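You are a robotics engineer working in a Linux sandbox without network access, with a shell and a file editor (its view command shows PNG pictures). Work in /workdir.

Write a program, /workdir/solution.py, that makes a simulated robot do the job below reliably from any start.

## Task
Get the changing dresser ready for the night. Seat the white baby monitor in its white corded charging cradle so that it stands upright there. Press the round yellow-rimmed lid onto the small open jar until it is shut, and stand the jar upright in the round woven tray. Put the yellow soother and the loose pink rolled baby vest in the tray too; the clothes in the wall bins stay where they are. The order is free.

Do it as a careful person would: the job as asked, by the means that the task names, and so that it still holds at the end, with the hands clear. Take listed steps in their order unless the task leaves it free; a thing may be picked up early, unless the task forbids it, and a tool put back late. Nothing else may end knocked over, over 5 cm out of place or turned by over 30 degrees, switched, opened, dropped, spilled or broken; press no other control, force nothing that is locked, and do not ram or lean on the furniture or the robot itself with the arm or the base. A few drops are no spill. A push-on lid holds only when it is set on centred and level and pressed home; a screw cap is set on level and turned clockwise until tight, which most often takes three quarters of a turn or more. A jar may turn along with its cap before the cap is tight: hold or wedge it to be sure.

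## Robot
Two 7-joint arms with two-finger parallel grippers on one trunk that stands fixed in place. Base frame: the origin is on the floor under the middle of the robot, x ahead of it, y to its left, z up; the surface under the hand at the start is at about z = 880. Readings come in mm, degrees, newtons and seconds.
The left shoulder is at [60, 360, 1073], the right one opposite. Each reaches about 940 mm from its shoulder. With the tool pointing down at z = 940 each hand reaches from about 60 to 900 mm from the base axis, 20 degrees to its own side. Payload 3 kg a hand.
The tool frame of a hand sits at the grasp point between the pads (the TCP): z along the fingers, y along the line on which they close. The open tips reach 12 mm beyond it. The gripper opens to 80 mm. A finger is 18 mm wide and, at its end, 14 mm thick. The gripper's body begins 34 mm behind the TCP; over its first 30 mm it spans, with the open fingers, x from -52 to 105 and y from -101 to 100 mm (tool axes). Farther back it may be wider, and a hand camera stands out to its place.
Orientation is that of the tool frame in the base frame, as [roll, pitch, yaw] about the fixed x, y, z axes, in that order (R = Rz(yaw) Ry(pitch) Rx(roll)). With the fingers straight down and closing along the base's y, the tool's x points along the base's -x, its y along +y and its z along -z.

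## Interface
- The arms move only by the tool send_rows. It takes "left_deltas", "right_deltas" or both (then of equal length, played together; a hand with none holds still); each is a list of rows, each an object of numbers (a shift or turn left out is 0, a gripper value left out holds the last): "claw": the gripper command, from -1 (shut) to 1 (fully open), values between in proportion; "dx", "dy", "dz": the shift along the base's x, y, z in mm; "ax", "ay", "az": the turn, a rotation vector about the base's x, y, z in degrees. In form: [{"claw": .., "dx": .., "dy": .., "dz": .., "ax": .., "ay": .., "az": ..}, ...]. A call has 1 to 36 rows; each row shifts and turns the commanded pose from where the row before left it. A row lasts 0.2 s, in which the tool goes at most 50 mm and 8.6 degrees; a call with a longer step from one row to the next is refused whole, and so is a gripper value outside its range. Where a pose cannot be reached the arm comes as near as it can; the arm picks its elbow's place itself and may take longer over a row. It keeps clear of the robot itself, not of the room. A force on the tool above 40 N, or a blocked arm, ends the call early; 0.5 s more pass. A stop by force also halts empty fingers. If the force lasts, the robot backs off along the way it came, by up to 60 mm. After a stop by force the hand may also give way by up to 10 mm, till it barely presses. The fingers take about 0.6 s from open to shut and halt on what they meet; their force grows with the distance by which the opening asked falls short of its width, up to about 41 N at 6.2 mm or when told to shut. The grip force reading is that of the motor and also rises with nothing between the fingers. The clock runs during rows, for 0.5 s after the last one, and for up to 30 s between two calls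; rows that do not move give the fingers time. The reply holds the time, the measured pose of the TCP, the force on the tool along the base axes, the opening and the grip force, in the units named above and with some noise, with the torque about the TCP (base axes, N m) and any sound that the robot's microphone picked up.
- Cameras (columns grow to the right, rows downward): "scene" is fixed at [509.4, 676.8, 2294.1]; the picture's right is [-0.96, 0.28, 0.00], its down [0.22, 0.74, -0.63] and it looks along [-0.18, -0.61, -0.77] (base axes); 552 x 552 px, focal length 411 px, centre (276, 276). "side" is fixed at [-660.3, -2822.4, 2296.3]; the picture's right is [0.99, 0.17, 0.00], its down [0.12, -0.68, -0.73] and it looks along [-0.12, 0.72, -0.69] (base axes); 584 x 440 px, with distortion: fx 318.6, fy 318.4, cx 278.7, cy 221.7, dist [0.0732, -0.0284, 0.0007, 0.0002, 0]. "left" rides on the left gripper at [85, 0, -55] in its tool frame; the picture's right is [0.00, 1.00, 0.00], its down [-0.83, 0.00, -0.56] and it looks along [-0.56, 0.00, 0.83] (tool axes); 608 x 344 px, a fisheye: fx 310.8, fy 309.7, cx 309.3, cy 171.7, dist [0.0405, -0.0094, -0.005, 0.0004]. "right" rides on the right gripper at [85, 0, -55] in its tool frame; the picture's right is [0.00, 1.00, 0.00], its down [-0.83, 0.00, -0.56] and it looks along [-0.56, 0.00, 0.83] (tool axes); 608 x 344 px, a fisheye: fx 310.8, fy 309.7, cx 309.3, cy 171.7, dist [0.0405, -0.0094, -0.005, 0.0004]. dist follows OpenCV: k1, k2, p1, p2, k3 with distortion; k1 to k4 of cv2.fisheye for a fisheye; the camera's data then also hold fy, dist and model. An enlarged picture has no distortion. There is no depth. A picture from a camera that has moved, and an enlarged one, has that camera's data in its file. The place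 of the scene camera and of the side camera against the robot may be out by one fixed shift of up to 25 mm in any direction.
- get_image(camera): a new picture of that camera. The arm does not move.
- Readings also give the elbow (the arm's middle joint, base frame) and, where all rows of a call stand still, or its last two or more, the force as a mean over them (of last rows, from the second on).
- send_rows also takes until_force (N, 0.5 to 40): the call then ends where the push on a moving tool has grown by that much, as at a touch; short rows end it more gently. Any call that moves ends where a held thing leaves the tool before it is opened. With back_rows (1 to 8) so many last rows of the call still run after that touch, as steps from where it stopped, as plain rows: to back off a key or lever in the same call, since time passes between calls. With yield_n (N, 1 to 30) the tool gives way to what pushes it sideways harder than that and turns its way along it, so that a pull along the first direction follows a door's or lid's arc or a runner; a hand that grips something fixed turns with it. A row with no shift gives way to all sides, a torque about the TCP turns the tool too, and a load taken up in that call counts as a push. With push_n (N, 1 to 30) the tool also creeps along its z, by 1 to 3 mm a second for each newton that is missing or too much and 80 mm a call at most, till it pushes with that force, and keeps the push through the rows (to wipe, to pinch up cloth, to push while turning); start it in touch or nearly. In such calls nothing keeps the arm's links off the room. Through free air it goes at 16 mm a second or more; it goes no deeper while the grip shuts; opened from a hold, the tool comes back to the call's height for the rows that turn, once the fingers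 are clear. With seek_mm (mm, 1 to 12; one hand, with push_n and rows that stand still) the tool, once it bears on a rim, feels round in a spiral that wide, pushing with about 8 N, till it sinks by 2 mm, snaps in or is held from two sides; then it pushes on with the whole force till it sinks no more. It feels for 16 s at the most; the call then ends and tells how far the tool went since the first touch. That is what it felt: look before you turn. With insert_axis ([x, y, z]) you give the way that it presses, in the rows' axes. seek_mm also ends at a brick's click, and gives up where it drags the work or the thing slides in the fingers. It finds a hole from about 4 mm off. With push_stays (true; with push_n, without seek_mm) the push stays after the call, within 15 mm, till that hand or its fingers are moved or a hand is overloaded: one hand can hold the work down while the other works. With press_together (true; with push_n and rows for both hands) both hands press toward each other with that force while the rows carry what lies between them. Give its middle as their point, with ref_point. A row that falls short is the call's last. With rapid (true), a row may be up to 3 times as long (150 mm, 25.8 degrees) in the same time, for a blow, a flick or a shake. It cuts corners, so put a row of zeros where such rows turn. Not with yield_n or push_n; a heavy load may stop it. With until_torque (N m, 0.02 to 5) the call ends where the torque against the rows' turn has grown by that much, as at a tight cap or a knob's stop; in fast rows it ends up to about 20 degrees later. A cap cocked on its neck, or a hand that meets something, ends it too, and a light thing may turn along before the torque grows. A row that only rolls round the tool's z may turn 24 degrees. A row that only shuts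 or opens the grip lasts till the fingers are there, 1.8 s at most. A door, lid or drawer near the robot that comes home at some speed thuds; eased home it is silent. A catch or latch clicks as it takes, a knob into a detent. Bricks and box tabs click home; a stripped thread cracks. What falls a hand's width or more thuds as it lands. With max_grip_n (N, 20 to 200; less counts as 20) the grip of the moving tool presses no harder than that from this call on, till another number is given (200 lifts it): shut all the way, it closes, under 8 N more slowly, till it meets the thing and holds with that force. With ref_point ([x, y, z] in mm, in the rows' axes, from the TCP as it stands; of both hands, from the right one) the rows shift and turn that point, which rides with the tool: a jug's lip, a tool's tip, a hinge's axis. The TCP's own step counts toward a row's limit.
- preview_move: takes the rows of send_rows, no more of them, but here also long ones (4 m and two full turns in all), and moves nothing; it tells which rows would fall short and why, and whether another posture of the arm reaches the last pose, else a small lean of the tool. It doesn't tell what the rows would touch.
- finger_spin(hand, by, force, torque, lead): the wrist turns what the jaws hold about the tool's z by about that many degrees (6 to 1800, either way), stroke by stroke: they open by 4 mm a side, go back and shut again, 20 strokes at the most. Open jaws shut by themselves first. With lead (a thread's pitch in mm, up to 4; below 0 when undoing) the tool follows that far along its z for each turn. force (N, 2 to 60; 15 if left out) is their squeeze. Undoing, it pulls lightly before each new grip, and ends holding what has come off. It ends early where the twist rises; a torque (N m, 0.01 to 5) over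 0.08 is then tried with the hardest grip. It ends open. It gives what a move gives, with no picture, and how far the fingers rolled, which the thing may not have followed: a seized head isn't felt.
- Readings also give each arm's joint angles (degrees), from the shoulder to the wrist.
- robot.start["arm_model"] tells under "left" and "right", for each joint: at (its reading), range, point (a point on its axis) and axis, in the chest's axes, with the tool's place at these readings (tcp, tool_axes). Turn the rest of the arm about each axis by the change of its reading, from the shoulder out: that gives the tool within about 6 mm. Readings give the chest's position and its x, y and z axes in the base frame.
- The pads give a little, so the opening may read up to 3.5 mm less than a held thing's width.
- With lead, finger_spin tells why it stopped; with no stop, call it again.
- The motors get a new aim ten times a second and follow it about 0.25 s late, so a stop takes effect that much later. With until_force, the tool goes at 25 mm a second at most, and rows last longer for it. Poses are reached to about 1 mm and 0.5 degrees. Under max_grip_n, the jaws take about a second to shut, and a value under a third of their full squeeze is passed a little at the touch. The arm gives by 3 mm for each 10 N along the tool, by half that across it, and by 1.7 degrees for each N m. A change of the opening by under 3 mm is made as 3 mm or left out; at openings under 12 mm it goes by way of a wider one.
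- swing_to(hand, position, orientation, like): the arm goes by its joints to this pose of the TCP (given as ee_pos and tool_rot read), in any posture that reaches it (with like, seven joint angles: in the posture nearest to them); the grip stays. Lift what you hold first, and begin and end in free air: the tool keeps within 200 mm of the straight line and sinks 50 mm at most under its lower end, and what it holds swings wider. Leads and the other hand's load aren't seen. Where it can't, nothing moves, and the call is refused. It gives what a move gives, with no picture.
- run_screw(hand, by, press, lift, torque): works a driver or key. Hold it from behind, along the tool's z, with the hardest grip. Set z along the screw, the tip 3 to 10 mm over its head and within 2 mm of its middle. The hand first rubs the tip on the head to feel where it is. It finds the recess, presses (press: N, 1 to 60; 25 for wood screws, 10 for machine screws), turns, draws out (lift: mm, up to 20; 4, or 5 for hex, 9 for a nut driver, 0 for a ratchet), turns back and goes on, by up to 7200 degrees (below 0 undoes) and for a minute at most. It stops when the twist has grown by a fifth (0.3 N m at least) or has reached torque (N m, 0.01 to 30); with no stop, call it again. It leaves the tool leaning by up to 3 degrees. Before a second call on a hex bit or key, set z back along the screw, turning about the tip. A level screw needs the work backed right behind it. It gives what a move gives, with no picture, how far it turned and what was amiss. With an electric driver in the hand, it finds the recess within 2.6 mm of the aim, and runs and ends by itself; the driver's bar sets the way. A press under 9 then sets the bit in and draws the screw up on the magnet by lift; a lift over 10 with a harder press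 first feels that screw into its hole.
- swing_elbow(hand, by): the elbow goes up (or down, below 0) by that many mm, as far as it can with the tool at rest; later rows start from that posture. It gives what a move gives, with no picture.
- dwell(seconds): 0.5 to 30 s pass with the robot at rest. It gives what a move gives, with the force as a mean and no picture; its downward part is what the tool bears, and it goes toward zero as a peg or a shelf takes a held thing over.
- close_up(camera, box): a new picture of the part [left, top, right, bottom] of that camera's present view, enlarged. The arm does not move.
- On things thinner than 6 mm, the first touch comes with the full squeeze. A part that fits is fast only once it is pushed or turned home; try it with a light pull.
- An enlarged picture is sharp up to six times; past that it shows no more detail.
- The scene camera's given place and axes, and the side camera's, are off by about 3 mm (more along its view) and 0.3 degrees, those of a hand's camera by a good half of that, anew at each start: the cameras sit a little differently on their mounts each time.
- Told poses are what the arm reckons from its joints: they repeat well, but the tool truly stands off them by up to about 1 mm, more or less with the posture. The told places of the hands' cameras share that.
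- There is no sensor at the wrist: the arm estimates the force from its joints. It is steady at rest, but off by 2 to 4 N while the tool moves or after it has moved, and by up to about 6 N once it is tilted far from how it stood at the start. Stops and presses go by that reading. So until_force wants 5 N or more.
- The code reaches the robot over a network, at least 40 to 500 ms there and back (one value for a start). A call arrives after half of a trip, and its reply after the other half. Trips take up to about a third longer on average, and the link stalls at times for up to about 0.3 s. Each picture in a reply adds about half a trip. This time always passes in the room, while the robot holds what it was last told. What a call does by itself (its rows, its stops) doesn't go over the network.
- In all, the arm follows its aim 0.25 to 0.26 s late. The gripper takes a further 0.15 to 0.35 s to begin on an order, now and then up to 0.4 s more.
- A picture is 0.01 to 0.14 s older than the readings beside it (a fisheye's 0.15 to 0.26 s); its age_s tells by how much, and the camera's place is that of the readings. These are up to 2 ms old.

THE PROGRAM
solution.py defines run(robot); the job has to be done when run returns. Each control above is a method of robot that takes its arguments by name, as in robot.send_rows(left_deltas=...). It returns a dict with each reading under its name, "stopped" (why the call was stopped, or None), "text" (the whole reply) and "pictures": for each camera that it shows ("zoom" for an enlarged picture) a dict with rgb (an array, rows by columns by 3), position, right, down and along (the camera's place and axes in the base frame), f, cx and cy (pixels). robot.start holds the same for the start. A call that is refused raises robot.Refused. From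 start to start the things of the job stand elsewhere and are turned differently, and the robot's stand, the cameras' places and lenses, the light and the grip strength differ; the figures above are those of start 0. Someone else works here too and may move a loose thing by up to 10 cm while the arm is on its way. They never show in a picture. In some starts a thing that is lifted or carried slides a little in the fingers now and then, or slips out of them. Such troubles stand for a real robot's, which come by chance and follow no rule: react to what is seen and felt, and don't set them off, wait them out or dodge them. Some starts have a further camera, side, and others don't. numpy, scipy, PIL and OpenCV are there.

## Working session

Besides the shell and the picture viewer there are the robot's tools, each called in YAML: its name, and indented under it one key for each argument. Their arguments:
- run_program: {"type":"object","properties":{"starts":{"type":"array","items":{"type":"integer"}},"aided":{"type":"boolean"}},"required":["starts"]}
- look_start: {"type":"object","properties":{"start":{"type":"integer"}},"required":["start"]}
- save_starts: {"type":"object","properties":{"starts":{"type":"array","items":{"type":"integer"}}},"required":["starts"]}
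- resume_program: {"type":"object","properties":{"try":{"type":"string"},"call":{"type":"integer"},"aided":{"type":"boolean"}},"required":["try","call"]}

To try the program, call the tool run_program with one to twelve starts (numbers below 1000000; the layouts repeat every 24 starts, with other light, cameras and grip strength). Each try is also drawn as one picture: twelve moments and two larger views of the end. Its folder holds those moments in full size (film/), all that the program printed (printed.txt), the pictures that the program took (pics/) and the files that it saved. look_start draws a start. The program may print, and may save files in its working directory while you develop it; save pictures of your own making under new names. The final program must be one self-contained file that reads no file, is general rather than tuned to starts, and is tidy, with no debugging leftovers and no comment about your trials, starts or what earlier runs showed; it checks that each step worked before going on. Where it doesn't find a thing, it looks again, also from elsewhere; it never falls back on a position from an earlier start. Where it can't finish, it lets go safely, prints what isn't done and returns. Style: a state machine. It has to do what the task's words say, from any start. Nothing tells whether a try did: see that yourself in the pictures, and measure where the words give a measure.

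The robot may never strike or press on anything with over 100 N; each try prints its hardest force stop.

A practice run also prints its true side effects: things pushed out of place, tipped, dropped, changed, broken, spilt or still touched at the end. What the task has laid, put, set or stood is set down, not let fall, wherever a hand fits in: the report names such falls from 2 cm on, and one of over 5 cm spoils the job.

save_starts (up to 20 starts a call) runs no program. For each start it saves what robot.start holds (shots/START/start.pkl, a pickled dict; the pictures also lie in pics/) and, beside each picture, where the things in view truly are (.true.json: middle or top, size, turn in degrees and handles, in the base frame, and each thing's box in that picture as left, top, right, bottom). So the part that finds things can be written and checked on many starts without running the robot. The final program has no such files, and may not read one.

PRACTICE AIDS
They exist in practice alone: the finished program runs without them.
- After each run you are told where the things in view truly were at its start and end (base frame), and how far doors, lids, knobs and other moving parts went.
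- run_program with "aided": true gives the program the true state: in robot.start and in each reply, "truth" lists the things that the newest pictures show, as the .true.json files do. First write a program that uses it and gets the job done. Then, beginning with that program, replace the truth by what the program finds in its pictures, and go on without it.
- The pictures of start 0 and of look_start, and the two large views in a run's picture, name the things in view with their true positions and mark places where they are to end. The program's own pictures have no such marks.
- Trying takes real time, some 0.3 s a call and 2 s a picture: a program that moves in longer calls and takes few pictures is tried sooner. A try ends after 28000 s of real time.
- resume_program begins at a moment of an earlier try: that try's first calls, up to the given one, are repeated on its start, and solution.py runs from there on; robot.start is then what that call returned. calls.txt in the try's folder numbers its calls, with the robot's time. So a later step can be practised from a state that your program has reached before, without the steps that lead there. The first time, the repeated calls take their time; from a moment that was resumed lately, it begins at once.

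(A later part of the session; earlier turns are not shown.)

View /workdir/view/a.jpg

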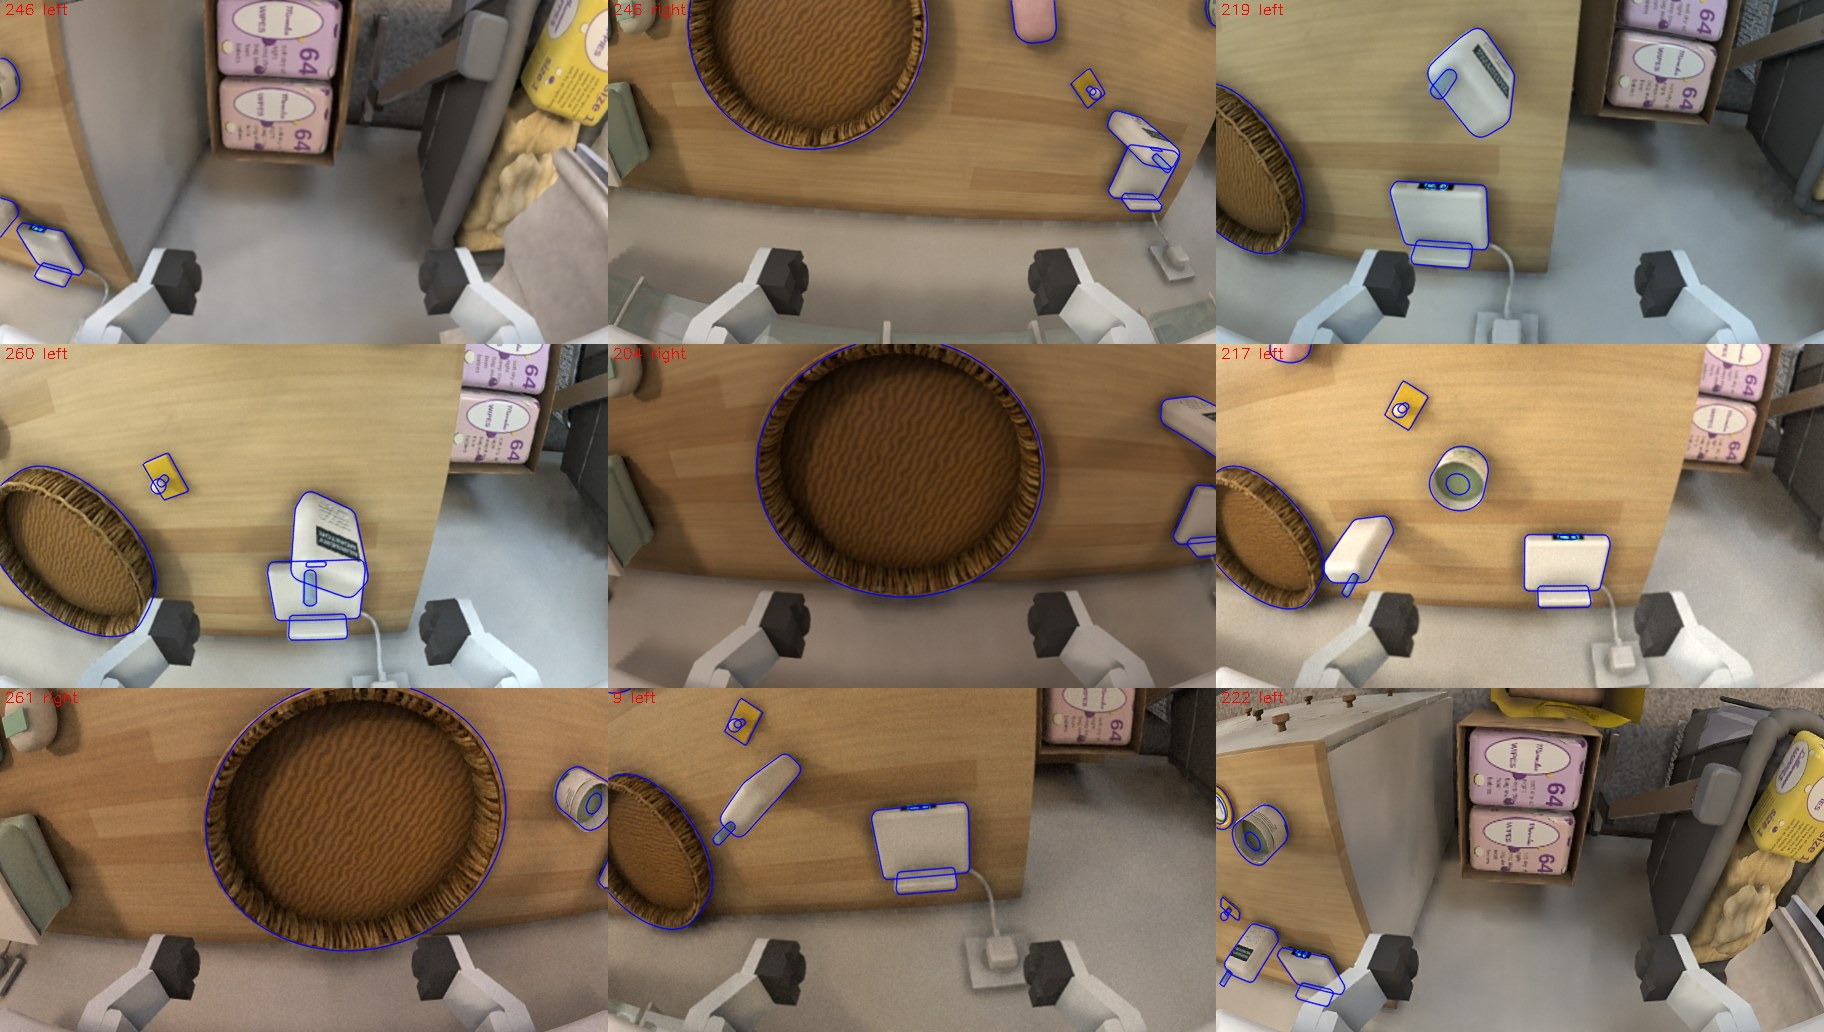

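```bash
cd /workdir && ls && wc -l src/*.py && cat src/c_vision.py
```

```text
core.py
pics
runs
shots
solution.py
src
start0
tools
trace.txt
view
  129 src/a_head.py
  153 src/b_things.py
  259 src/c_vision.py
   92 src/d_body.py
  227 src/e_scene.py
  169 src/f_hand.py
  214 src/g_plan.py
  420 src/h_job.py
 1663 total

# ------------------------------------------------------------------------------------ vision

WOOD = np.array([0.23, -0.41])     # log(red / green) and log(blue / green) of the dresser's top
SEED_COLOURS = ("pale", "blue", "green", "yellow", "pink", "wicker")
# Shares from 0 to 1 of a thing's colours, of its outline, of it in view and all in all; pixels of its small marks.
Sighting = namedtuple("Sighting", "pose fill edge seen score mark", defaults=(0.0,))
# Masks of a picture: what is covered, and where a pale thing wouldn't stand out either.
Blind = namedtuple("Blind", "covered murky")


def ramp(value, low, high):
    return np.clip((value - low) / (high - low), 0, 1)


class Picture:
    """One picture of a hand camera: its lens and how far each pixel has each colour."""

    def __init__(self, data, wood):
        self.rgb = np.asarray(data["rgb"])
        self.position = np.asarray(data["position"], float)
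        self.axes = np.array([data["right"], data["down"], data["along"]], float)
        self.focal = np.array([data["f"], data.get("fy", data["f"])], float)
        self.centre = np.array([data["cx"], data["cy"]], float)
        self.fisheye = np.r_[np.asarray(data["dist"])[::-1], 1.0] if data.get("model") == "fisheye" else None
        self.size = np.array(self.rgb.shape[1::-1])
        self.wood = wood

    def project(self, points):
        local = (np.asarray(points, float) - self.position) @ self.axes.T
        if self.fisheye is None:
            return self.centre + self.focal * local[..., :2] / np.maximum(local[..., 2:], 1.0)
        off = np.linalg.norm(local[..., :2], axis=-1, keepdims=True) + 1e-9
        angle = np.minimum(np.arctan2(off, local[..., 2:]), 1.6)
        return self.centre + self.focal * local[..., :2] / off * angle * np.polyval(self.fisheye, angle ** 2)

    def on_level(self, pixel, z):
        """The point at height z that a pixel shows, or None above the horizon."""
        flat = (np.asarray(pixel, float) - self.centre) / self.focal
        if self.fisheye is None:
            ray = np.r_[flat, 1.0] @ self.axes
        else:
            angle = bent = np.linalg.norm(flat) + 1e-9
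            for _ in range(8):
                angle = bent / np.polyval(self.fisheye, angle ** 2)
            ray = np.r_[flat / bent * np.sin(angle), np.cos(angle)] @ self.axes
        reach = (z - self.position[2]) / min(ray[2], -1e-9)
        return self.position + ray * reach if ray[2] < -0.1 and reach > 0 else None

    def pixels_per_mm(self, point):
        return self.focal[0] / np.linalg.norm(point - self.position)

    def shows_well(self, kind, pose):
        """False from too close by, and at so low an angle that glare washes the colours out."""
        distance = np.linalg.norm(apply(pose, kind.middle) - self.position)
        return 0.65 * np.ptp(kind.points[:, 1]) < distance < max(2.3 * (self.position[2] - TABLE), 220)

    def contains(self, pixels, margin=0):
        return ((pixels >= margin) & (pixels <= self.size - 1 - margin)).all(axis=-1)

    @cached_property
    def smooth(self):
        return cv2.GaussianBlur(self.rgb.astype(np.float32), (0, 0), 0.8) + 4

    @cached_property
    def shades(self):
        """Hue and, with less weight, brightness: what changes at an edge."""
        bright = self.smooth.mean(axis=2, keepdims=True)
        return np.dstack([self.smooth[..., [0, 2]] / bright, 0.35 * np.log(bright)])

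    @cached_property
    def colours(self):
        """Shares from 0 to 1, judged against the wood so that light and colour cast drop out."""
        smooth = self.smooth
        chroma = np.log(smooth[..., [0, 2]] / smooth[..., [1]])
        sample = chroma[::4, ::4].reshape(-1, 2)
        for radius in (0.12, 0.08, 0.06):
            near = sample[np.linalg.norm(sample - self.wood, axis=1) < radius]
            if len(near) > 0.15 * len(sample):
                self.wood = np.clip(np.median(near, axis=0), WOOD - 0.08, WOOD + 0.08)
        red, blue = np.moveaxis(chroma - self.wood.astype(np.float32), -1, 0)
        cool, rosy = 0.88 * blue - 0.47 * red, 0.47 * blue + 0.88 * red
        pink = ramp(rosy, 0.06, 0.14) * ramp(cool, -0.25, -0.1)
        green = ramp(-rosy, 0.07, 0.17) * ramp(-red, 0.12, 0.22)
        yellow = ramp(0.12 * np.minimum(cool + 0.25, 0) - rosy, 0.05, 0.13) * ramp(cool, 0.08, -0.04) * (1 - green)
        pale = np.maximum(ramp(cool, 0.03, 0.13) * (1 - pink), green)
        wicker = ramp(-cool, 0.06, 0.2) * ramp(rosy, -0.2, -0.1)
        dark = ramp(smooth[..., 0] / np.median(smooth[::4, ::4, 0]), 0.75, 0.4) * (1 - wicker)
        return {"pink": pink, "dark": dark, "green": green, "yellow": yellow, "pale": pale,
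                "label": np.minimum(1 - yellow, ramp(np.maximum(cool, -2 * red), 0.05, 0.2)),
                "blue": ramp(cool, 0.38, 0.48),
                "teat": ramp(rosy, -0.28, -0.16),
                "wicker": cv2.morphologyEx(wicker, cv2.MORPH_CLOSE, np.ones((5, 5), np.uint8))}

    def outline(self, points):
        """Points along the silhouette of a convex body, a few pixels apart."""
        rays = points - self.position
        sight = rays.mean(axis=0) / np.linalg.norm(rays.mean(axis=0))
        across = np.cross(sight, self.axes[1])
        across /= np.linalg.norm(across)
        plane = rays @ np.array([across, np.cross(sight, across)]).T / np.maximum(rays @ sight, 1.0)[:, None]
        hull = cv2.convexHull((1000 * plane).astype(np.float32), returnPoints=False).ravel()
        hull = np.r_[hull, hull[0]]
        run = np.r_[0, np.cumsum(np.linalg.norm(np.diff(plane[hull], axis=0), axis=1))]
        steps = np.linspace(0, run[-1], int(np.clip(run[-1] * self.focal[0] / 3, 16, 140)), endpoint=False)
        return np.column_stack([np.interp(steps, run, points[hull, i]) for i in range(3)])

    def area(self, points):
        """Pixels that a convex body takes, those outside the picture too."""
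        return max(cv2.contourArea(cv2.convexHull(self.project(points).astype(np.float32))), 1.0)

    def paint(self, canvas, points, value=1):
        """Fill the silhouette of a convex body on a canvas of the picture's size."""
        if ((points - self.position) @ self.axes[2]).max() > 0:
            pixels = np.clip(self.project(self.outline(points)), -5000, 5000)
            cv2.fillPoly(canvas, [np.round(pixels * 8).astype(np.int32)], value, shift=3)

    def mask_of(self, bodies, grow=0):
        canvas = np.zeros(self.rgb.shape[:2], np.uint8)
        for points in bodies:
            self.paint(canvas, points)
        return cv2.dilate(canvas, np.ones((2 * grow + 1, 2 * grow + 1), np.uint8))


def sample(image, pixels):
    pixels = pixels.astype(np.float32)
    return cv2.remap(image, pixels[..., 0], pixels[..., 1], cv2.INTER_LINEAR, borderMode=cv2.BORDER_REPLICATE)


def either_side(profiles, window):
    """Means of the samples just before and just after each place along the profiles."""
    means = sliding_window_view(profiles, window, axis=1).mean(axis=-1)
    return means[:, :-window - 1], means[:, window + 1:]


def inside_polygon(pixels, polygon):
    sides = np.roll(polygon, -1, axis=0) - polygon
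    offset = pixels[:, None] - polygon
    cross = sides[:, 0] * offset[..., 1] - sides[:, 1] * offset[..., 0]
    return (cross > 0).all(axis=1) | (cross < 0).all(axis=1)


def find_edges(picture, kind, pose, blind, reach):
    """Search across the expected outline, `reach` mm each way, for where the colour ends.

    Returns the visible outline points, their normals and the pixel offsets (NaN without an edge).
    """
    parts = kind.parts_shown(pose, picture.position)
    outlines = [picture.outline(apply(pose, part.points)) for part in parts]
    polygons = [picture.project(points) for points in outlines]
    scale = picture.pixels_per_mm(apply(pose, kind.middle))
    window = int(np.clip(1.25 * kind.rough * scale, 2, 5 * kind.rough))
    span = int(np.clip(reach * scale, 2, 45))
    steps = np.arange(-span - window, span + window + 1)
    found = [(np.zeros((0, 3)), np.zeros((0, 2)), np.zeros(0))]
    for index, (part, points, pixels) in enumerate(zip(parts, outlines, polygons)):
        if part.patch:
            continue
        hidden = blind.murky if part.colour == "pale" else blind.covered
        tangents = np.roll(pixels, -1, axis=0) - np.roll(pixels, 1, axis=0)
        normals = tangents[:, ::-1] * (1, -1) / (np.linalg.norm(tangents, axis=1, keepdims=True) + 1e-9)
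        normals *= np.sign(np.sum(normals * (pixels - pixels.mean(axis=0))))
        keep = picture.contains(pixels, window + 1) & (sample(hidden, (pixels + window * normals)[None])[0] == 0)
        for other, polygon in enumerate(polygons):
            if other > index or (other < index and parts[other].colour == part.colour):
                keep &= ~inside_polygon(pixels + normals, polygon)
        if not keep.any():
            continue
        points, pixels, normals = points[keep], pixels[keep], normals[keep]
        line = pixels[:, None] + steps[:, None] * normals[:, None]
        inside, outside = either_side(sample(picture.colours[part.colour], line), window)
        shades = sample(picture.shades, line)
        contrast = np.linalg.norm(np.subtract(*either_side(shades, window)), axis=2)
        drop = np.maximum(inside - outside, (part.colour != "wicker") * 0.9 * inside * contrast / (contrast + 0.1))
        blocked = (sample(hidden, line) > 0) | ~picture.contains(line)
        drop[sliding_window_view(blocked, 2 * window + 1, axis=1).any(axis=2)] = 0
        places = steps[window:-window]
        rows, best = np.arange(len(points)), np.argmax(drop - 0.3 * np.abs(places) / span, axis=1)
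        view = shades[rows[:, None], best[:, None] + np.arange(2 * window + 1)]
        view -= view[:, -1:]
        level = (view * view[:, :1]).sum(axis=2) / ((view[:, :1] ** 2).sum(axis=2) + 1e-6)
        offsets = places[best] - window - 0.5 + np.clip(level, 0, 1).sum(axis=1)
        found.append((points, normals, np.where(drop[rows, best] > 0.35, offsets, np.nan)))
    return tuple(np.concatenate(column) for column in zip(*found))


def freedoms_on_table(kind, pose):
    """Ways a pose may change, as rows of (shift, turn), each scaled by how far it is likely to."""
    ways = [(30, 0, 0, 0, 0, 0), (0, 30, 0, 0, 0, 0)]
    if not (kind.round and abs(pose[2, 2]) > 0.99):
        ways.append((0, 0, 0, 0, 0, 20))
    return np.array(ways, float)


def fit(picture, kind, pose, blind, freedoms=None):
    """Move a pose within its freedoms till the thing's outline lies on the picture's edges."""
    freedoms = freedoms_on_table(kind, pose) if freedoms is None else freedoms
    total = np.zeros(len(freedoms))
    for reach in kind.rough * np.array([12, 8, 6, 4, 2.5, 1.7, 1.7]):
        points, normals, offsets = find_edges(picture, kind, pose, blind, reach)
        hit = ~np.isnan(offsets)
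        if hit.sum() < 6:
            break
        points, normals, offsets = points[hit], normals[hit], offsets[hit]
        middle = apply(pose, kind.middle)
        speeds = freedoms[:, None, :3] + np.cross(np.radians(freedoms[:, None, 3:]), points - middle)
        slopes = ((picture.project(points + 1e-3 * speeds) - picture.project(points)) * normals).sum(axis=2).T / 1e-3
        spread, step = max(0.35 * reach * picture.pixels_per_mm(middle), 0.8), np.zeros(len(freedoms))
        for _ in range(3):
            weights = 1 / (1 + ((offsets - slopes @ step) / spread) ** 2) ** 2 / (3 * spread) ** 2
            step = np.linalg.solve(slopes.T @ (weights[:, None] * slopes) + np.eye(len(freedoms)),
                                   slopes.T @ (weights * offsets) - total)
        total += step
        change = step @ freedoms
        pose = shifted(turned(pose, change[3:], middle), change[:3])
    return judge(picture, kind, pose, blind)


def judge(picture, kind, pose, blind):
    """How well a pose explains the picture: colours inside, edges around, and the share in view."""
    labels, parts = np.zeros_like(blind.covered), kind.parts_shown(pose, picture.position)
    for index, part in enumerate(parts):
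        picture.paint(labels, apply(pose, part.points), index + 1)
    left, top, width, height = cv2.boundingRect(labels)
    box = np.s_[top:top + height, left:left + width]
    shares = []
    for index, part in enumerate(parts):
        hidden = blind.murky if part.colour == "pale" else blind.covered
        shares.append(picture.colours[part.colour][box][(labels[box] == index + 1) & (hidden[box] == 0)])
    shown = sum(map(len, shares))
    if shown < 20:
        return Sighting(pose, 0.0, 0.0, 0.0, 0.0)
    fill = np.concatenate(shares).mean()
    marks = [share for part, share in zip(parts, shares) if part is not kind.parts[0] and len(share) > 3]
    offsets = find_edges(picture, kind, pose, blind, 2.5 * kind.rough)[2]
    slack = max(1.2, kind.rough * picture.pixels_per_mm(apply(pose, kind.middle)))
    edge = np.nan_to_num(1 / (1 + (offsets / slack) ** 4)).sum() / (len(offsets) + 2)
    seen = max(shown / picture.area(apply(pose, kind.points)),
               *(0.3 * len(share) / picture.area(apply(pose, part.points)) * (not part.patch)
                 for part, share in zip(parts, shares)))
    score = fill ** 2 * (0.3 + 0.7 * edge) * (0.5 + 0.5 * min([mark.mean() for mark in marks] + [0.6]) / 0.6)
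    return Sighting(pose, fill, edge, min(seen, 1.0), score, sum(mark.sum() * mark.mean() for mark in marks))


def blobs(picture, part, region):
    """Middles of the patches of a part's colour that are large enough to be it, largest first."""
    mask = ((picture.colours[part.colour] > 0.8) & region).astype(np.uint8)
    if part.patch:
        mask = cv2.morphologyEx(mask, cv2.MORPH_CLOSE, np.ones((5, 5), np.uint8))
    mask = cv2.morphologyEx(mask, cv2.MORPH_OPEN, np.ones((3, 3), np.uint8))
    contours = cv2.findContours(mask, cv2.RETR_EXTERNAL, cv2.CHAIN_APPROX_SIMPLE)[0]
    face = np.prod(np.sort(np.ptp(part.points, axis=0))[1:])
    for contour in sorted(contours, key=cv2.contourArea, reverse=True)[:6]:
        moments, area = cv2.moments(cv2.convexHull(contour)), cv2.contourArea(contour)
        if area > 8:
            pixel = np.array([moments["m10"], moments["m01"]]) / moments["m00"]
            point = picture.on_level(pixel, TABLE + part.points[:, 2].mean())
            if point is not None and area > 0.12 * face * picture.pixels_per_mm(point) ** 2:
                yield pixel
```

```bash
cd /workdir && cat tools/cast.py && cat tools/build.sh && cat tools/tv.py && ls shots | wc -l
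```

```text
from tv import *
import glob,os
def starts(): return sorted(int(os.path.basename(d)) for d in glob.glob('/workdir/shots/*'))
def truth_scene(s):
    sc=Scene(); sc.poses=true_poses(s%24); sc.lost=set(); return sc
if __name__=='__main__':
  R=[]
  for s in starts():
    d=pickle.load(open(f'/workdir/shots/{s}/start.pkl','rb')); sc=truth_scene(s)
    for h in HANDS:
        p=Picture(d['pictures'][h],WOOD); T=tool_from_cam(d['pictures'][h]); cov=fingers(p,T,80)
        m=cv2.erode(sc.top_mask(p),np.ones((15,15),np.uint8))>0; m&=cov==0
        m&=p.mask_of([apply(P,q.points) for n,P in sc.poses.items() for q in KINDS[n].parts],grow=8)==0
        sm=p.smooth; ch=np.log(sm[...,[0,2]]/sm[...,[1]]); w=np.median(ch[m],axis=0)
        p.colours
        R.append((s,h=='left',*w,m.mean(),np.median(sm[m][:,1]),*(p.wood-w),*(1.48*np.median(np.abs(ch-cv2.blur(ch,(9,9)))[m],axis=0)),(p.rgb[m][:,0]>=253).mean()))
  R=np.array(R); np.save('/tmp/cast.npy',R); np.set_printoptions(suppress=True,precision=3,linewidth=200)
  print('r b share G err_r err_b noise_r noise_b sat'); print(np.percentile(R[:,2:],[0,2,10,50,90,98,100],axis=0)); print(R[:,2:4].std(0),np.corrcoef(R[:,2],R[:,3])[0,1])
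  print(R[np.argsort(-np.hypot(R[:,6],R[:,7]))[:14]])
#!/bin/bash
cd /workdir; cat src/[a-y]_*.py > core.py
if [ "$1" = final ]; then cp core.py solution.py; elif [ -n "$1" ]; then cat core.py "$@" > solution.py; fi
import sys,time,pickle; sys.path[:0]=['/workdir','/workdir/tools']
from core import *
import cam; from mont import mont
def tool_from_cam(p):
    ax=np.array([p['right'],p['down'],p['along']]); loc=np.array([[0,1,0],[-0.8278,0,-0.5611],[-0.5611,0,0.8278]])
    T=np.eye(4); T[:3,:3]=ax.T@loc; T[:3,3]=np.array(p['position'])-T[:3,:3]@[85.7,0,-54.7]; return T
def fingers(pic,T,w): return pic.mask_of([apply(T,block(np.minimum(a,b),np.maximum(a,b))) for a,b in finger_boxes(w)],3)
def true_poses(s):
    return {k:frame(v[0],v[1]+90) for k,v in cam.poses(s).items()}
def draw(pic,sc,cov=None):
    im=pic.rgb[:,:,::-1].copy()
    if cov is not None: im[cov>0]//=2
    for n,P in sc.poses.items():
        if n in sc.lost: continue
        for part in KINDS[n].parts:
            pts=apply(P,part.points)
            if ((pts-pic.position)@pic.axes[2]).max()>0:
                cv2.polylines(im,[np.clip(pic.project(pic.outline(pts))*8,-1e4,1e4).astype(np.int32)],True,(255,0,0),1,cv2.LINE_AA,3)
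    return im
def err(n,P,T):
    d=apply(P,KINDS[n].middle)-apply(T,KINDS[n].middle); y=wrapped(heading(P)-heading(T))
    if n in('vest','soother'): y=(y+90)%180-90
    if KINDS[n].round: y=0
    return d,y
if __name__=='__main__':
    ims=[]
    for s in map(int,sys.argv[1:]):
        d=pickle.load(open(f'/workdir/shots/{s}/start.pkl','rb')); sc=Scene(); TP=true_poses(s); log={}
        note=sc.note
        def n2(p,name,sg): log[name]=sg; note(p,name,sg)
        sc.note=n2
        t=time.time()
        for h in HANDS:
            pic=Picture(d['pictures'][h],WOOD); cov=fingers(pic,tool_from_cam(d['pictures'][h]),80)
            sc.observe(pic,cov); ims.append(draw(pic,sc,cov))
        out=f'{s:2d} {time.time()-t:.1f}s '
        for n in sc.names:
            if n in sc.lost: out+=f'| {n[:4]} ---- '; continue
            dd,y=err(n,sc.poses[n],TP[n]); out+=f'| {n[:4]} {dd[0]:.0f},{dd[1]:.0f},{y:.0f} s{log[n].score:.2f}'+(' BAD' if np.linalg.norm(dd)>10 or abs(y)>12 else '')
        print(out,flush=True)
    cv2.imwrite('/workdir/view/a.jpg',mont(ims[:12],3))
124
```

```bash
cd /workdir && cat src/a_head.py src/b_things.py src/d_body.py
```

```text
"""Get the changing dresser ready for the night.

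The hand cameras find the things by colour and fit their known shapes to the pictures.  A planner
picks the hand, the grip and the way that keep clear of everything, and a state machine works
through the jobs, looking again before and after every step.  Units: mm, degrees, newtons.
"""
import copy
import itertools
from collections import Counter, namedtuple
from contextlib import suppress
from enum import Enum, auto
from functools import cached_property

import cv2
import numpy as np
from numpy.lib.stride_tricks import sliding_window_view
from scipy.spatial.transform import Rotation

TABLE = 880.0
HANDS = ("left", "right")
UP = np.array([0.0, 0.0, 1.0])


# ---------------------------------------------------------------------------------- geometry

def frame(position=(0, 0, 0), yaw=0.0, pitch=0.0, roll=0.0):
    pose = np.eye(4)
    pose[:3, :3] = Rotation.from_euler("xyz", [roll, pitch, yaw], degrees=True).as_matrix()
    pose[:3, 3] = position
    return pose


def apply(pose, points):
    """Points of a frame (or of a stack of frames) in the parent's axes."""
    points = np.asarray(points, float)
    shift = pose[..., :3, 3] if points.ndim == 1 else pose[..., None, :3, 3]
    return points @ np.swapaxes(pose[..., :3, :3], -1, -2) + shift


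def inverse(pose):
    return np.linalg.inv(pose)


def shifted(pose, by):
    return frame(by) @ pose


def turned(pose, rotation, about):
    """The pose turned by a rotation vector about a point."""
    turn = np.eye(4)
    turn[:3, :3] = Rotation.from_rotvec(rotation, degrees=True).as_matrix()
    turn[:3, 3] = about - turn[:3, :3] @ about
    return turn @ pose


def angle_between(a, b):
    return np.degrees(np.arccos(np.clip(a @ b / np.linalg.norm(a) / np.linalg.norm(b), -1, 1)))


def heading(pose):
    """Yaw of a frame, by its y axis or, where that is steep, by its x axis."""
    if abs(pose[2, 1]) > 0.8:
        return np.degrees(np.arctan2(pose[1, 0], pose[0, 0]))
    return np.degrees(np.arctan2(-pose[0, 1], pose[1, 1]))


def wrapped(angle):
    return (angle + 180) % 360 - 180


def lathe(profile, x=0.0, y=0.0, sides=48):
    """Vertices of a body of revolution from its (radius, height) pairs."""
    around = np.linspace(0, 2 * np.pi, sides, endpoint=False)
    return np.array([(x + r * np.cos(a), y + r * np.sin(a), z) for r, z in profile for a in around])


def block(low, high, radius=0.0):
    """Vertices of a box with rounded edges."""
    low, high = np.array(low, float), np.array(high, float)
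    ways = np.array([w for w in itertools.product((0, 1, 2), repeat=3) if max(w) == 2], float)
    ways /= np.linalg.norm(ways, axis=1, keepdims=True)
    corners = np.array(list(itertools.product((-1, 1), repeat=3)))[:, None]
    points = (low + high) / 2 + corners * ((high - low) / 2 - radius + radius * ways)
    return np.unique(points.reshape(-1, 3).round(3), axis=0)


def shell(low, high, spacing):
    """Points spread over the faces of a box."""
    axes = [np.linspace(a, b, int(np.ceil(abs(b - a) / spacing)) + 1) for a, b in zip(low, high)]
    grid = np.array(list(itertools.product(*axes)))
    return grid[((grid == low) | (grid == high)).any(axis=1)]


def tool_pose(stance):
    """Tool poses from stances (x, y, z, yaw, tilt): with tilt the fingers swing forward from down."""
    stance = np.asarray(stance, float)
    yaw, tilt = np.radians(stance[..., 3]), np.radians(stance[..., 4])
    ahead = np.stack([np.cos(yaw), np.sin(yaw), 0 * yaw], axis=-1)
    cos, sin = np.cos(tilt)[..., None], np.sin(tilt)[..., None]
    pose = np.zeros(stance.shape[:-1] + (4, 4))
    pose[..., :3, 0] = -cos * ahead - sin * UP
    pose[..., :3, 1] = np.cross(UP, ahead)
    pose[..., :3, 2] = sin * ahead - cos * UP
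    pose[..., :3, 3] = stance[..., :3]
    pose[..., 3, 3] = 1
    return pose


def stance_of(pose, near_yaw=0.0):
    tilt = np.degrees(np.arctan2(-pose[2, 0], -pose[2, 2]))
    return np.r_[pose[:3, 3], near_yaw + wrapped(heading(pose) - near_yaw), tilt]


def raised(stance, by):
    return stance + np.array([0, 0, by, 0, 0])


def sampled(stances, step, turn):
    """Stances along a chain of straight legs, at most `step` mm and `turn` degrees apart."""
    legs = []
    for start, end in zip(stances, stances[1:]):
        count = max(np.linalg.norm((end - start)[:3]) / step, np.linalg.norm((end - start)[3:]) / turn, 1)
        legs.append(np.linspace(start, end, int(np.ceil(count)) + 1)[1:])
    return legs


def backed(stance, by):
    """The stance drawn back along the fingers."""
    return stance - by * tool_pose(stance)[..., :3, 2] @ np.eye(3, 5)

# ------------------------------------------------------------------------- the things and the room

# A convex piece of a thing as a camera sees it; a patch has a colour but no outline to fit.
# It is in front where the direction to the camera, times `facing`, is more than `least`, else behind.
Part = namedtuple("Part", "points colour patch facing least", defaults=(False, UP, -2.0))
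# A box to keep `pad` away from; `rounded` makes it a cylinder and `wall` a hollow one.
Solid = namedtuple("Solid", "low high pad rounded wall", defaults=(False, 0.0))
# A way to hold a thing, in its own frame: grasp point, width, and the hand's yaws and tilts.
Grip = namedtuple("Grip", "point width yaws tilts cost", defaults=(0.0,))
# Ways a thing comes to rest, as (pitch, roll, step of the yaws that look different).
Rest = namedtuple("Rest", "pitch roll step")

ANY_YAW = tuple(range(0, 360, 15))
TRAY_FLOOR = 6.0
TRAY_INNER = 135.0
SEAT = np.array([0.0, 0.0, 28.0])
LID_HOME = 43.0
LID_ON_RIM = 47.0


class Kind:
    """What a thing looks like, what room it takes and how it is held.  Its origin is under it."""

    def __init__(self, parts, solids, rests, grips=(), fallen_grips=(), squeeze=30, rough=1.2,
                 upright=False, soft=False, leg=130):
        self.parts, self.solids, self.rests = parts, solids, rests
        self.grips, self.fallen_grips, self.squeeze = grips, fallen_grips, squeeze
        self.rough = rough      # how far its outline may be off the model's
        self.upright, self.soft = upright, soft
        self.leg = leg          # how far it is carried from one look to the next
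        self.points = np.vstack([part.points for part in parts] + [np.zeros(3)])
        body = parts[0].points
        self.middle = (body.min(axis=0) + body.max(axis=0)) / 2
        self.round = rests[0].step == 360

    def resting(self, rest, x, y, yaw, floor):
        """The pose with the thing's middle over (x, y) and its lowest point on the floor."""
        pose = frame(yaw=yaw) @ frame(pitch=rest.pitch, roll=rest.roll)
        middle = apply(pose, self.middle)
        return shifted(pose, (x - middle[0], y - middle[1], floor - self.lowest(pose)))

    @cached_property
    def skin(self):
        """Points spread over the thing, to tell what it would touch."""
        points = []
        for solid in self.solids:
            (x, y, _), radius = np.add(solid.low, solid.high) / 2, (solid.high[0] - solid.low[0]) / 2
            rings = [(radius, z) for z in np.linspace(solid.low[2], solid.high[2], 3)]
            points.append(lathe(rings, x, y, 12) if solid.rounded else shell(solid.low, solid.high, 24))
        return np.vstack(points)

    def grips_at(self, pose):
        return self.grips if pose[2, 2] > 0.9 else [*self.grips, *self.fallen_grips]

    def parts_shown(self, pose, camera):
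        """The parts that a camera may see, from back to front."""
        behind, in_front = [], []
        for part in self.parts:
            sight = apply(inverse(pose), camera) - part.points.mean(axis=0)
            if sight @ part.facing > part.least * np.linalg.norm(sight):
                in_front.append(part)
            elif not part.patch:
                behind.append(part)
        return behind + in_front

    def lowest(self, pose):
        return apply(pose, self.points)[:, 2].min()


def cylinder(radius, bottom, top, pad, x=0.0, y=0.0, wall=0.0):
    return Solid((x - radius, y - radius, bottom), (x + radius, y + radius, top), pad, True, wall)


def lid_parts(z):
    return [Part(lathe([(34.8, z), (34.8, z + 7.5), (33.0, z + 9.5)]), "yellow"),
            Part(lathe([(25.0, z + 8.0)]), "label", least=0.25)]


JAR_BODY = Part(lathe([(30.0, 0), (31.0, 2), (31.0, 44), (31.6, 45), (31.6, 49)]), "pale")
LID_GRIP = Grip((0, 0, 13.3), 71, ANY_YAW, (0,))
JAR_GRIP = Grip((0, 0, 30), 62, ANY_YAW, (0, 15, -15))
LYING_JAR_GRIP = Grip((0, 0, 24), 62, ANY_YAW, (90, -90))
KINDS = {
    "cradle": Kind(
        [Part(block((-50, -60, 4), (50, 60, 28), 7), "pale"),
         Part(block((36, -39, 24), (50, 39, 60), 4), "pale"),
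         Part(block((-51, -12, 11), (-50, 12, 19)), "green", True, (-1, 0, 0), 0.2)],
        [Solid((-50, -60, 0), (50, 60, 28), 4), Solid((36, -39, 28), (50, 39, 60), 3)],
        [Rest(0, 0, 20)]),
    "tray": Kind(
        [Part(lathe([(150, 0), (151, 24), (149, 48)]), "wicker")],
        [cylinder(153, 0, 48, 4, wall=153 - TRAY_INNER)],
        [Rest(0, 0, 360)], rough=4),
    "jar": Kind(
        [JAR_BODY, Part(lathe([(14, 42)], sides=12), "green", True, least=0.5)],
        [cylinder(32, 0, 49, 6)],
        [Rest(0, 0, 360), Rest(90, 0, 30)],
        [JAR_GRIP, Grip((0, 0, 38), 63, ANY_YAW, (30,), 1.0)],
        [Grip((0, 0, 38), 63, ANY_YAW, (45, -45)), LYING_JAR_GRIP], upright=True),
    "lid": Kind(
        lid_parts(0),
        [cylinder(36, 0, 10, 4)],
        [Rest(0, 0, 360), Rest(180, 0, 360)],
        [LID_GRIP], [Grip((0, 0, -3.8), 71, ANY_YAW, (180,))], squeeze=35, upright=True),
    "shut jar": Kind(
        [JAR_BODY] + lid_parts(LID_HOME),
        [cylinder(32, 0, 43, 6), cylinder(36, 43, 53, 6)],
        [Rest(0, 0, 360), Rest(84, 0, 30)],
        [JAR_GRIP, Grip((0, 0, 47), 71, ANY_YAW, (30,), 1.5)],
        [Grip((0, 0, 47), 71, ANY_YAW, (42, -42)), LYING_JAR_GRIP], upright=True),
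    "monitor": Kind(
        [Part(block((-17, -33, 0), (17, 33, 112), 10), "pale"),
         Part(lathe([(4.7, 112), (4.7, 142)], y=-19.5, sides=12), "blue", least=-0.1)],
        [Solid((-17, -33, 0), (17, 33, 106), 10), cylinder(5, 106, 142, 10, y=-19.5)],
        [Rest(0, 0, 30), Rest(90, 0, 30), Rest(-90, 0, 30), Rest(0, 90, 30), Rest(0, -90, 30)],
        [Grip((0, 8, 96), 34, (-90,), (30, 22, 40)), Grip((0, 8, 96), 34, (90,), (-30, -22, -40), 0.8),
         Grip((0, 0, 97), 66, (0,), (45,), 2.0), Grip((0, 0, 97), 66, (180,), (45,), 2.0)],
        [Grip((0, -15, 85), 34, (-90,), (-55,)),
         Grip((0, 0, 56), 66, (0, 180), (90, -90)), Grip((0, 0, 56), 34, (90, -90), (90, -90))],
        squeeze=35, upright=True, leg=50),
    "soother": Kind(
        [Part(block((-18, -25, 0), (18, 25, 3.6), 1.5), "yellow"),
         Part(lathe([(4.5, 4), (4.5, 16)], sides=12), "teat", True, least=0),
         Part(lathe([(4.5, 15), (7.5, 19), (8, 23), (7, 27), (3.5, 31)], sides=12), "teat", True, least=0)],
        [Solid((-18, -25, 0), (18, 25, 4), 4), cylinder(8.5, 4, 31, 5)],
        [Rest(0, 0, 30), Rest(113, 0, 30)],
        [Grip((0, 0, 21), 16, ANY_YAW, (0, 15, 30, -15))],
        [Grip((-6, 0, 22), 16, (0,), (90, 100)), Grip((-6, 0, 22), 16, (180,), (-90, -100))], squeeze=20),
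    "vest": Kind(
        [Part(block((-34, -24, 0), (34, 24, 45), 17), "pink")],
        [Solid((-33, -23, 0), (33, 23, 45), 4)],
        [Rest(0, 0, 30)],
        [Grip((0, 0, 24), 48, (0, 180), (0, 15, 30, -15))], squeeze=20, rough=2.5, soft=True),
}

TRAY_WALL = [apply(frame(yaw=yaw), block((TRAY_INNER, -30, 0), (151, 30, 48))) for yaw in range(0, 360, 22)]

# The furniture in the cradle's frame: x to the wall, y to the left, z up from the dresser's top.
TOP_LOW, TOP_HIGH = np.array([-420.0, -790.0]), np.array([135.0, 145.0])
FURNITURE = [
    Solid((140, -2000, -880), (400, 2000, 1600), 15),       # wall
    Solid((125, 45, 70), (140, 135, 168), 8),               # socket
    Solid((95, 62, 0), (140, 118, 148), 8),                 # plug and cord
    Solid((-3, -960, 260), (140, -28, 410), 15),            # wall bins
    Solid((-20, 5, 405), (140, 40, 485), 15),               # shelf bracket
    Solid((-65, -1180, 480), (140, 115, 800), 20),          # shelf with its toys
    Solid((-220, -1300, 800), (140, 300, 1600), 20),        # wall cupboards
    Solid((-380, -1200, 0), (-130, -795, 60), 15),          # nappies and wipes
    Solid((-130, -1200, 0), (140, -880, 160), 15),          # wipes warmer
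    Solid((-360, 520, 50), (140, 1500, 1100), 20),          # hanging clothes
]



# ------------------------------------------------------------------------------ the robot's body

def finger_boxes(opening):
    """Both fingers as boxes in the tool frame: the pads first, then what carries them."""
    boxes = [((-9, 0, -8), (9, 16, 12)), ((-11, 10, -34), (11, 27, -8))]
    return [(np.multiply(low, side) + shift, np.multiply(high, side) + shift)
            for low, high in boxes
            for side, shift in (((1, 1, 1), (0, opening / 2, 0)), ((1, -1, 1), (0, -opening / 2, 0)))]


MOST_TWIST = 75.0       # of the upper arm; past it the shoulder tends to wind up
HAND_BOXES = [((-20, -102, -65), (20, 102, -34)), ((-32, -102, -100), (32, 102, -65)),
              ((-52, -20, -82), (-30, 20, -43)), ((25, -13, -95), (80, 13, -68))]
CAMERA_CORNERS = [(x, y, z) for x, z in ((107, -72), (97, -52), (77, -62), (87, -83)) for y in (-13, 13)]
# Balls (x, y, z, radius) that cover the hand and the last link, in the tool frame.
HAND_BALLS = np.vstack(
    [np.c_[points, np.zeros(len(points))]
     for points in [shell(low, high, 26) for low, high in HAND_BOXES] + [np.array(CAMERA_CORNERS)]]
    + [[(0, 0, z, 47) for z in (-130, -170, -210, -245)], [(0, 55, -142, 36)]])


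# The right arm while it is parked, as the left one has to keep clear of it: its column and its hand.
PARKING = np.array([250.0, 470.0, 1230.0, 0.0, 0.0])
PARKED_ARM = [cylinder(110, 700, 1190, 15, 60, -360), Solid((-150, -575, 1215), (300, -365, 1600), 15)]


def pads(opening):
    """The dark finger pads as a thing to fit, in the tool frame."""
    points = np.vstack([block((-9.5, 1, -4.2), (8.7, 9.4, 10)),
                        lathe([(10, 0.7)], -0.4, 2.9, 12)[:, (0, 2, 1)]]) + (0, opening / 2, 0)
    return Kind([Part(points * (1, side, 1), "dark") for side in (1, -1)], [], [Rest(0, 0, 30)], rough=0.5)


def hand_balls(opening):
    points = np.vstack([shell(low, high, 20) for low, high in finger_boxes(opening)])
    return np.vstack([np.c_[points, np.zeros(len(points))], HAND_BALLS])


class Arm:
    """Kinematics of one arm, for many postures at once."""

    def __init__(self, model, chest):
        self.rest = np.array(model["at"], float)
        self.low, self.high = np.array(model["range"], float).T
        self.points = apply(chest, model["point"])
        self.axes = np.array(model["axis"]) @ chest[:3, :3].T
        self.crosses = np.cross(np.eye(3), self.axes[:, None])
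        self.tool = frame(model["tcp"])
        self.tool[:3, :3] = np.array(model["tool_axes"]).T
        self.tool = chest @ self.tool

    def forward(self, joints):
        """The joints' places and axes and the tool's pose."""
        pose, points, axes = np.tile(np.eye(4), (len(joints), 1, 1)), [], []
        for angle, point, axis, cross in zip(np.radians(joints - self.rest).T, self.points, self.axes, self.crosses):
            points.append(apply(pose, point))
            axes.append(pose[:, :3, :3] @ axis)
            step = np.tile(np.eye(4), (len(joints), 1, 1))
            step[:, :3, :3] += np.sin(angle)[:, None, None] * cross + (1 - np.cos(angle))[:, None, None] * cross @ cross
            step[:, :3, 3] = point - step[:, :3, :3] @ point
            pose = pose @ step
        return np.stack(points, axis=1), np.stack(axes, axis=1), pose @ self.tool

    def follow(self, joints, start, ends, steps=8):
        """Joints after going straight from a stance to each of many, and whether each gets there."""
        joints = np.broadcast_to(joints, (len(ends), 7)).astype(float)
        for share in np.r_[np.repeat(np.linspace(0, 1, steps + 1)[1:], 2), 1, 1, 1]:
            goal = tool_pose(start + share * (ends - start))
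            points, axes, tool = self.forward(joints)
            turn = Rotation.from_matrix(goal[:, :3, :3] @ tool[:, :3, :3].transpose(0, 2, 1)).as_rotvec()
            error = np.hstack([(goal - tool)[:, :3, 3] / 300, turn])
            jacobian = np.concatenate([np.cross(axes, tool[:, None, :3, 3] - points) / 300, axes], axis=2)
            for _ in range(2):
                normal = jacobian.transpose(0, 2, 1) @ jacobian + 0.004 * np.eye(6)
                change = np.clip(np.degrees(jacobian @ np.linalg.solve(normal, error[..., None]))[..., 0], -25, 25)
                jacobian[(joints + change < self.low + 3) | (joints + change > self.high - 3)] = 0
            joints = np.clip(joints + change, self.low + 3, self.high - 3)
        return joints, np.linalg.norm(error, axis=1) < 0.006

    def balls(self, joints):
        """Balls that cover the forearm and the wrist."""
        points = self.forward(joints)[0]
        shares = np.linspace(0, 1, 6)[:, None]
        return points[:, None, 3] + shares * (points[:, None, 4] - points[:, None, 3]), np.full(6, 68.0)

    def strain(self, joints):
        """Grows as joints come near their ends, the wrist comes straight or the upper arm twists."""
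        room = np.minimum(joints - self.low, self.high - joints)
        return ((ramp(room, 22, 0) ** 2).sum(axis=1) + 2 * ramp(joints[:, 5], 22, -5)
                + ramp(np.abs(joints[:, 2]), 35, MOST_TWIST))
```

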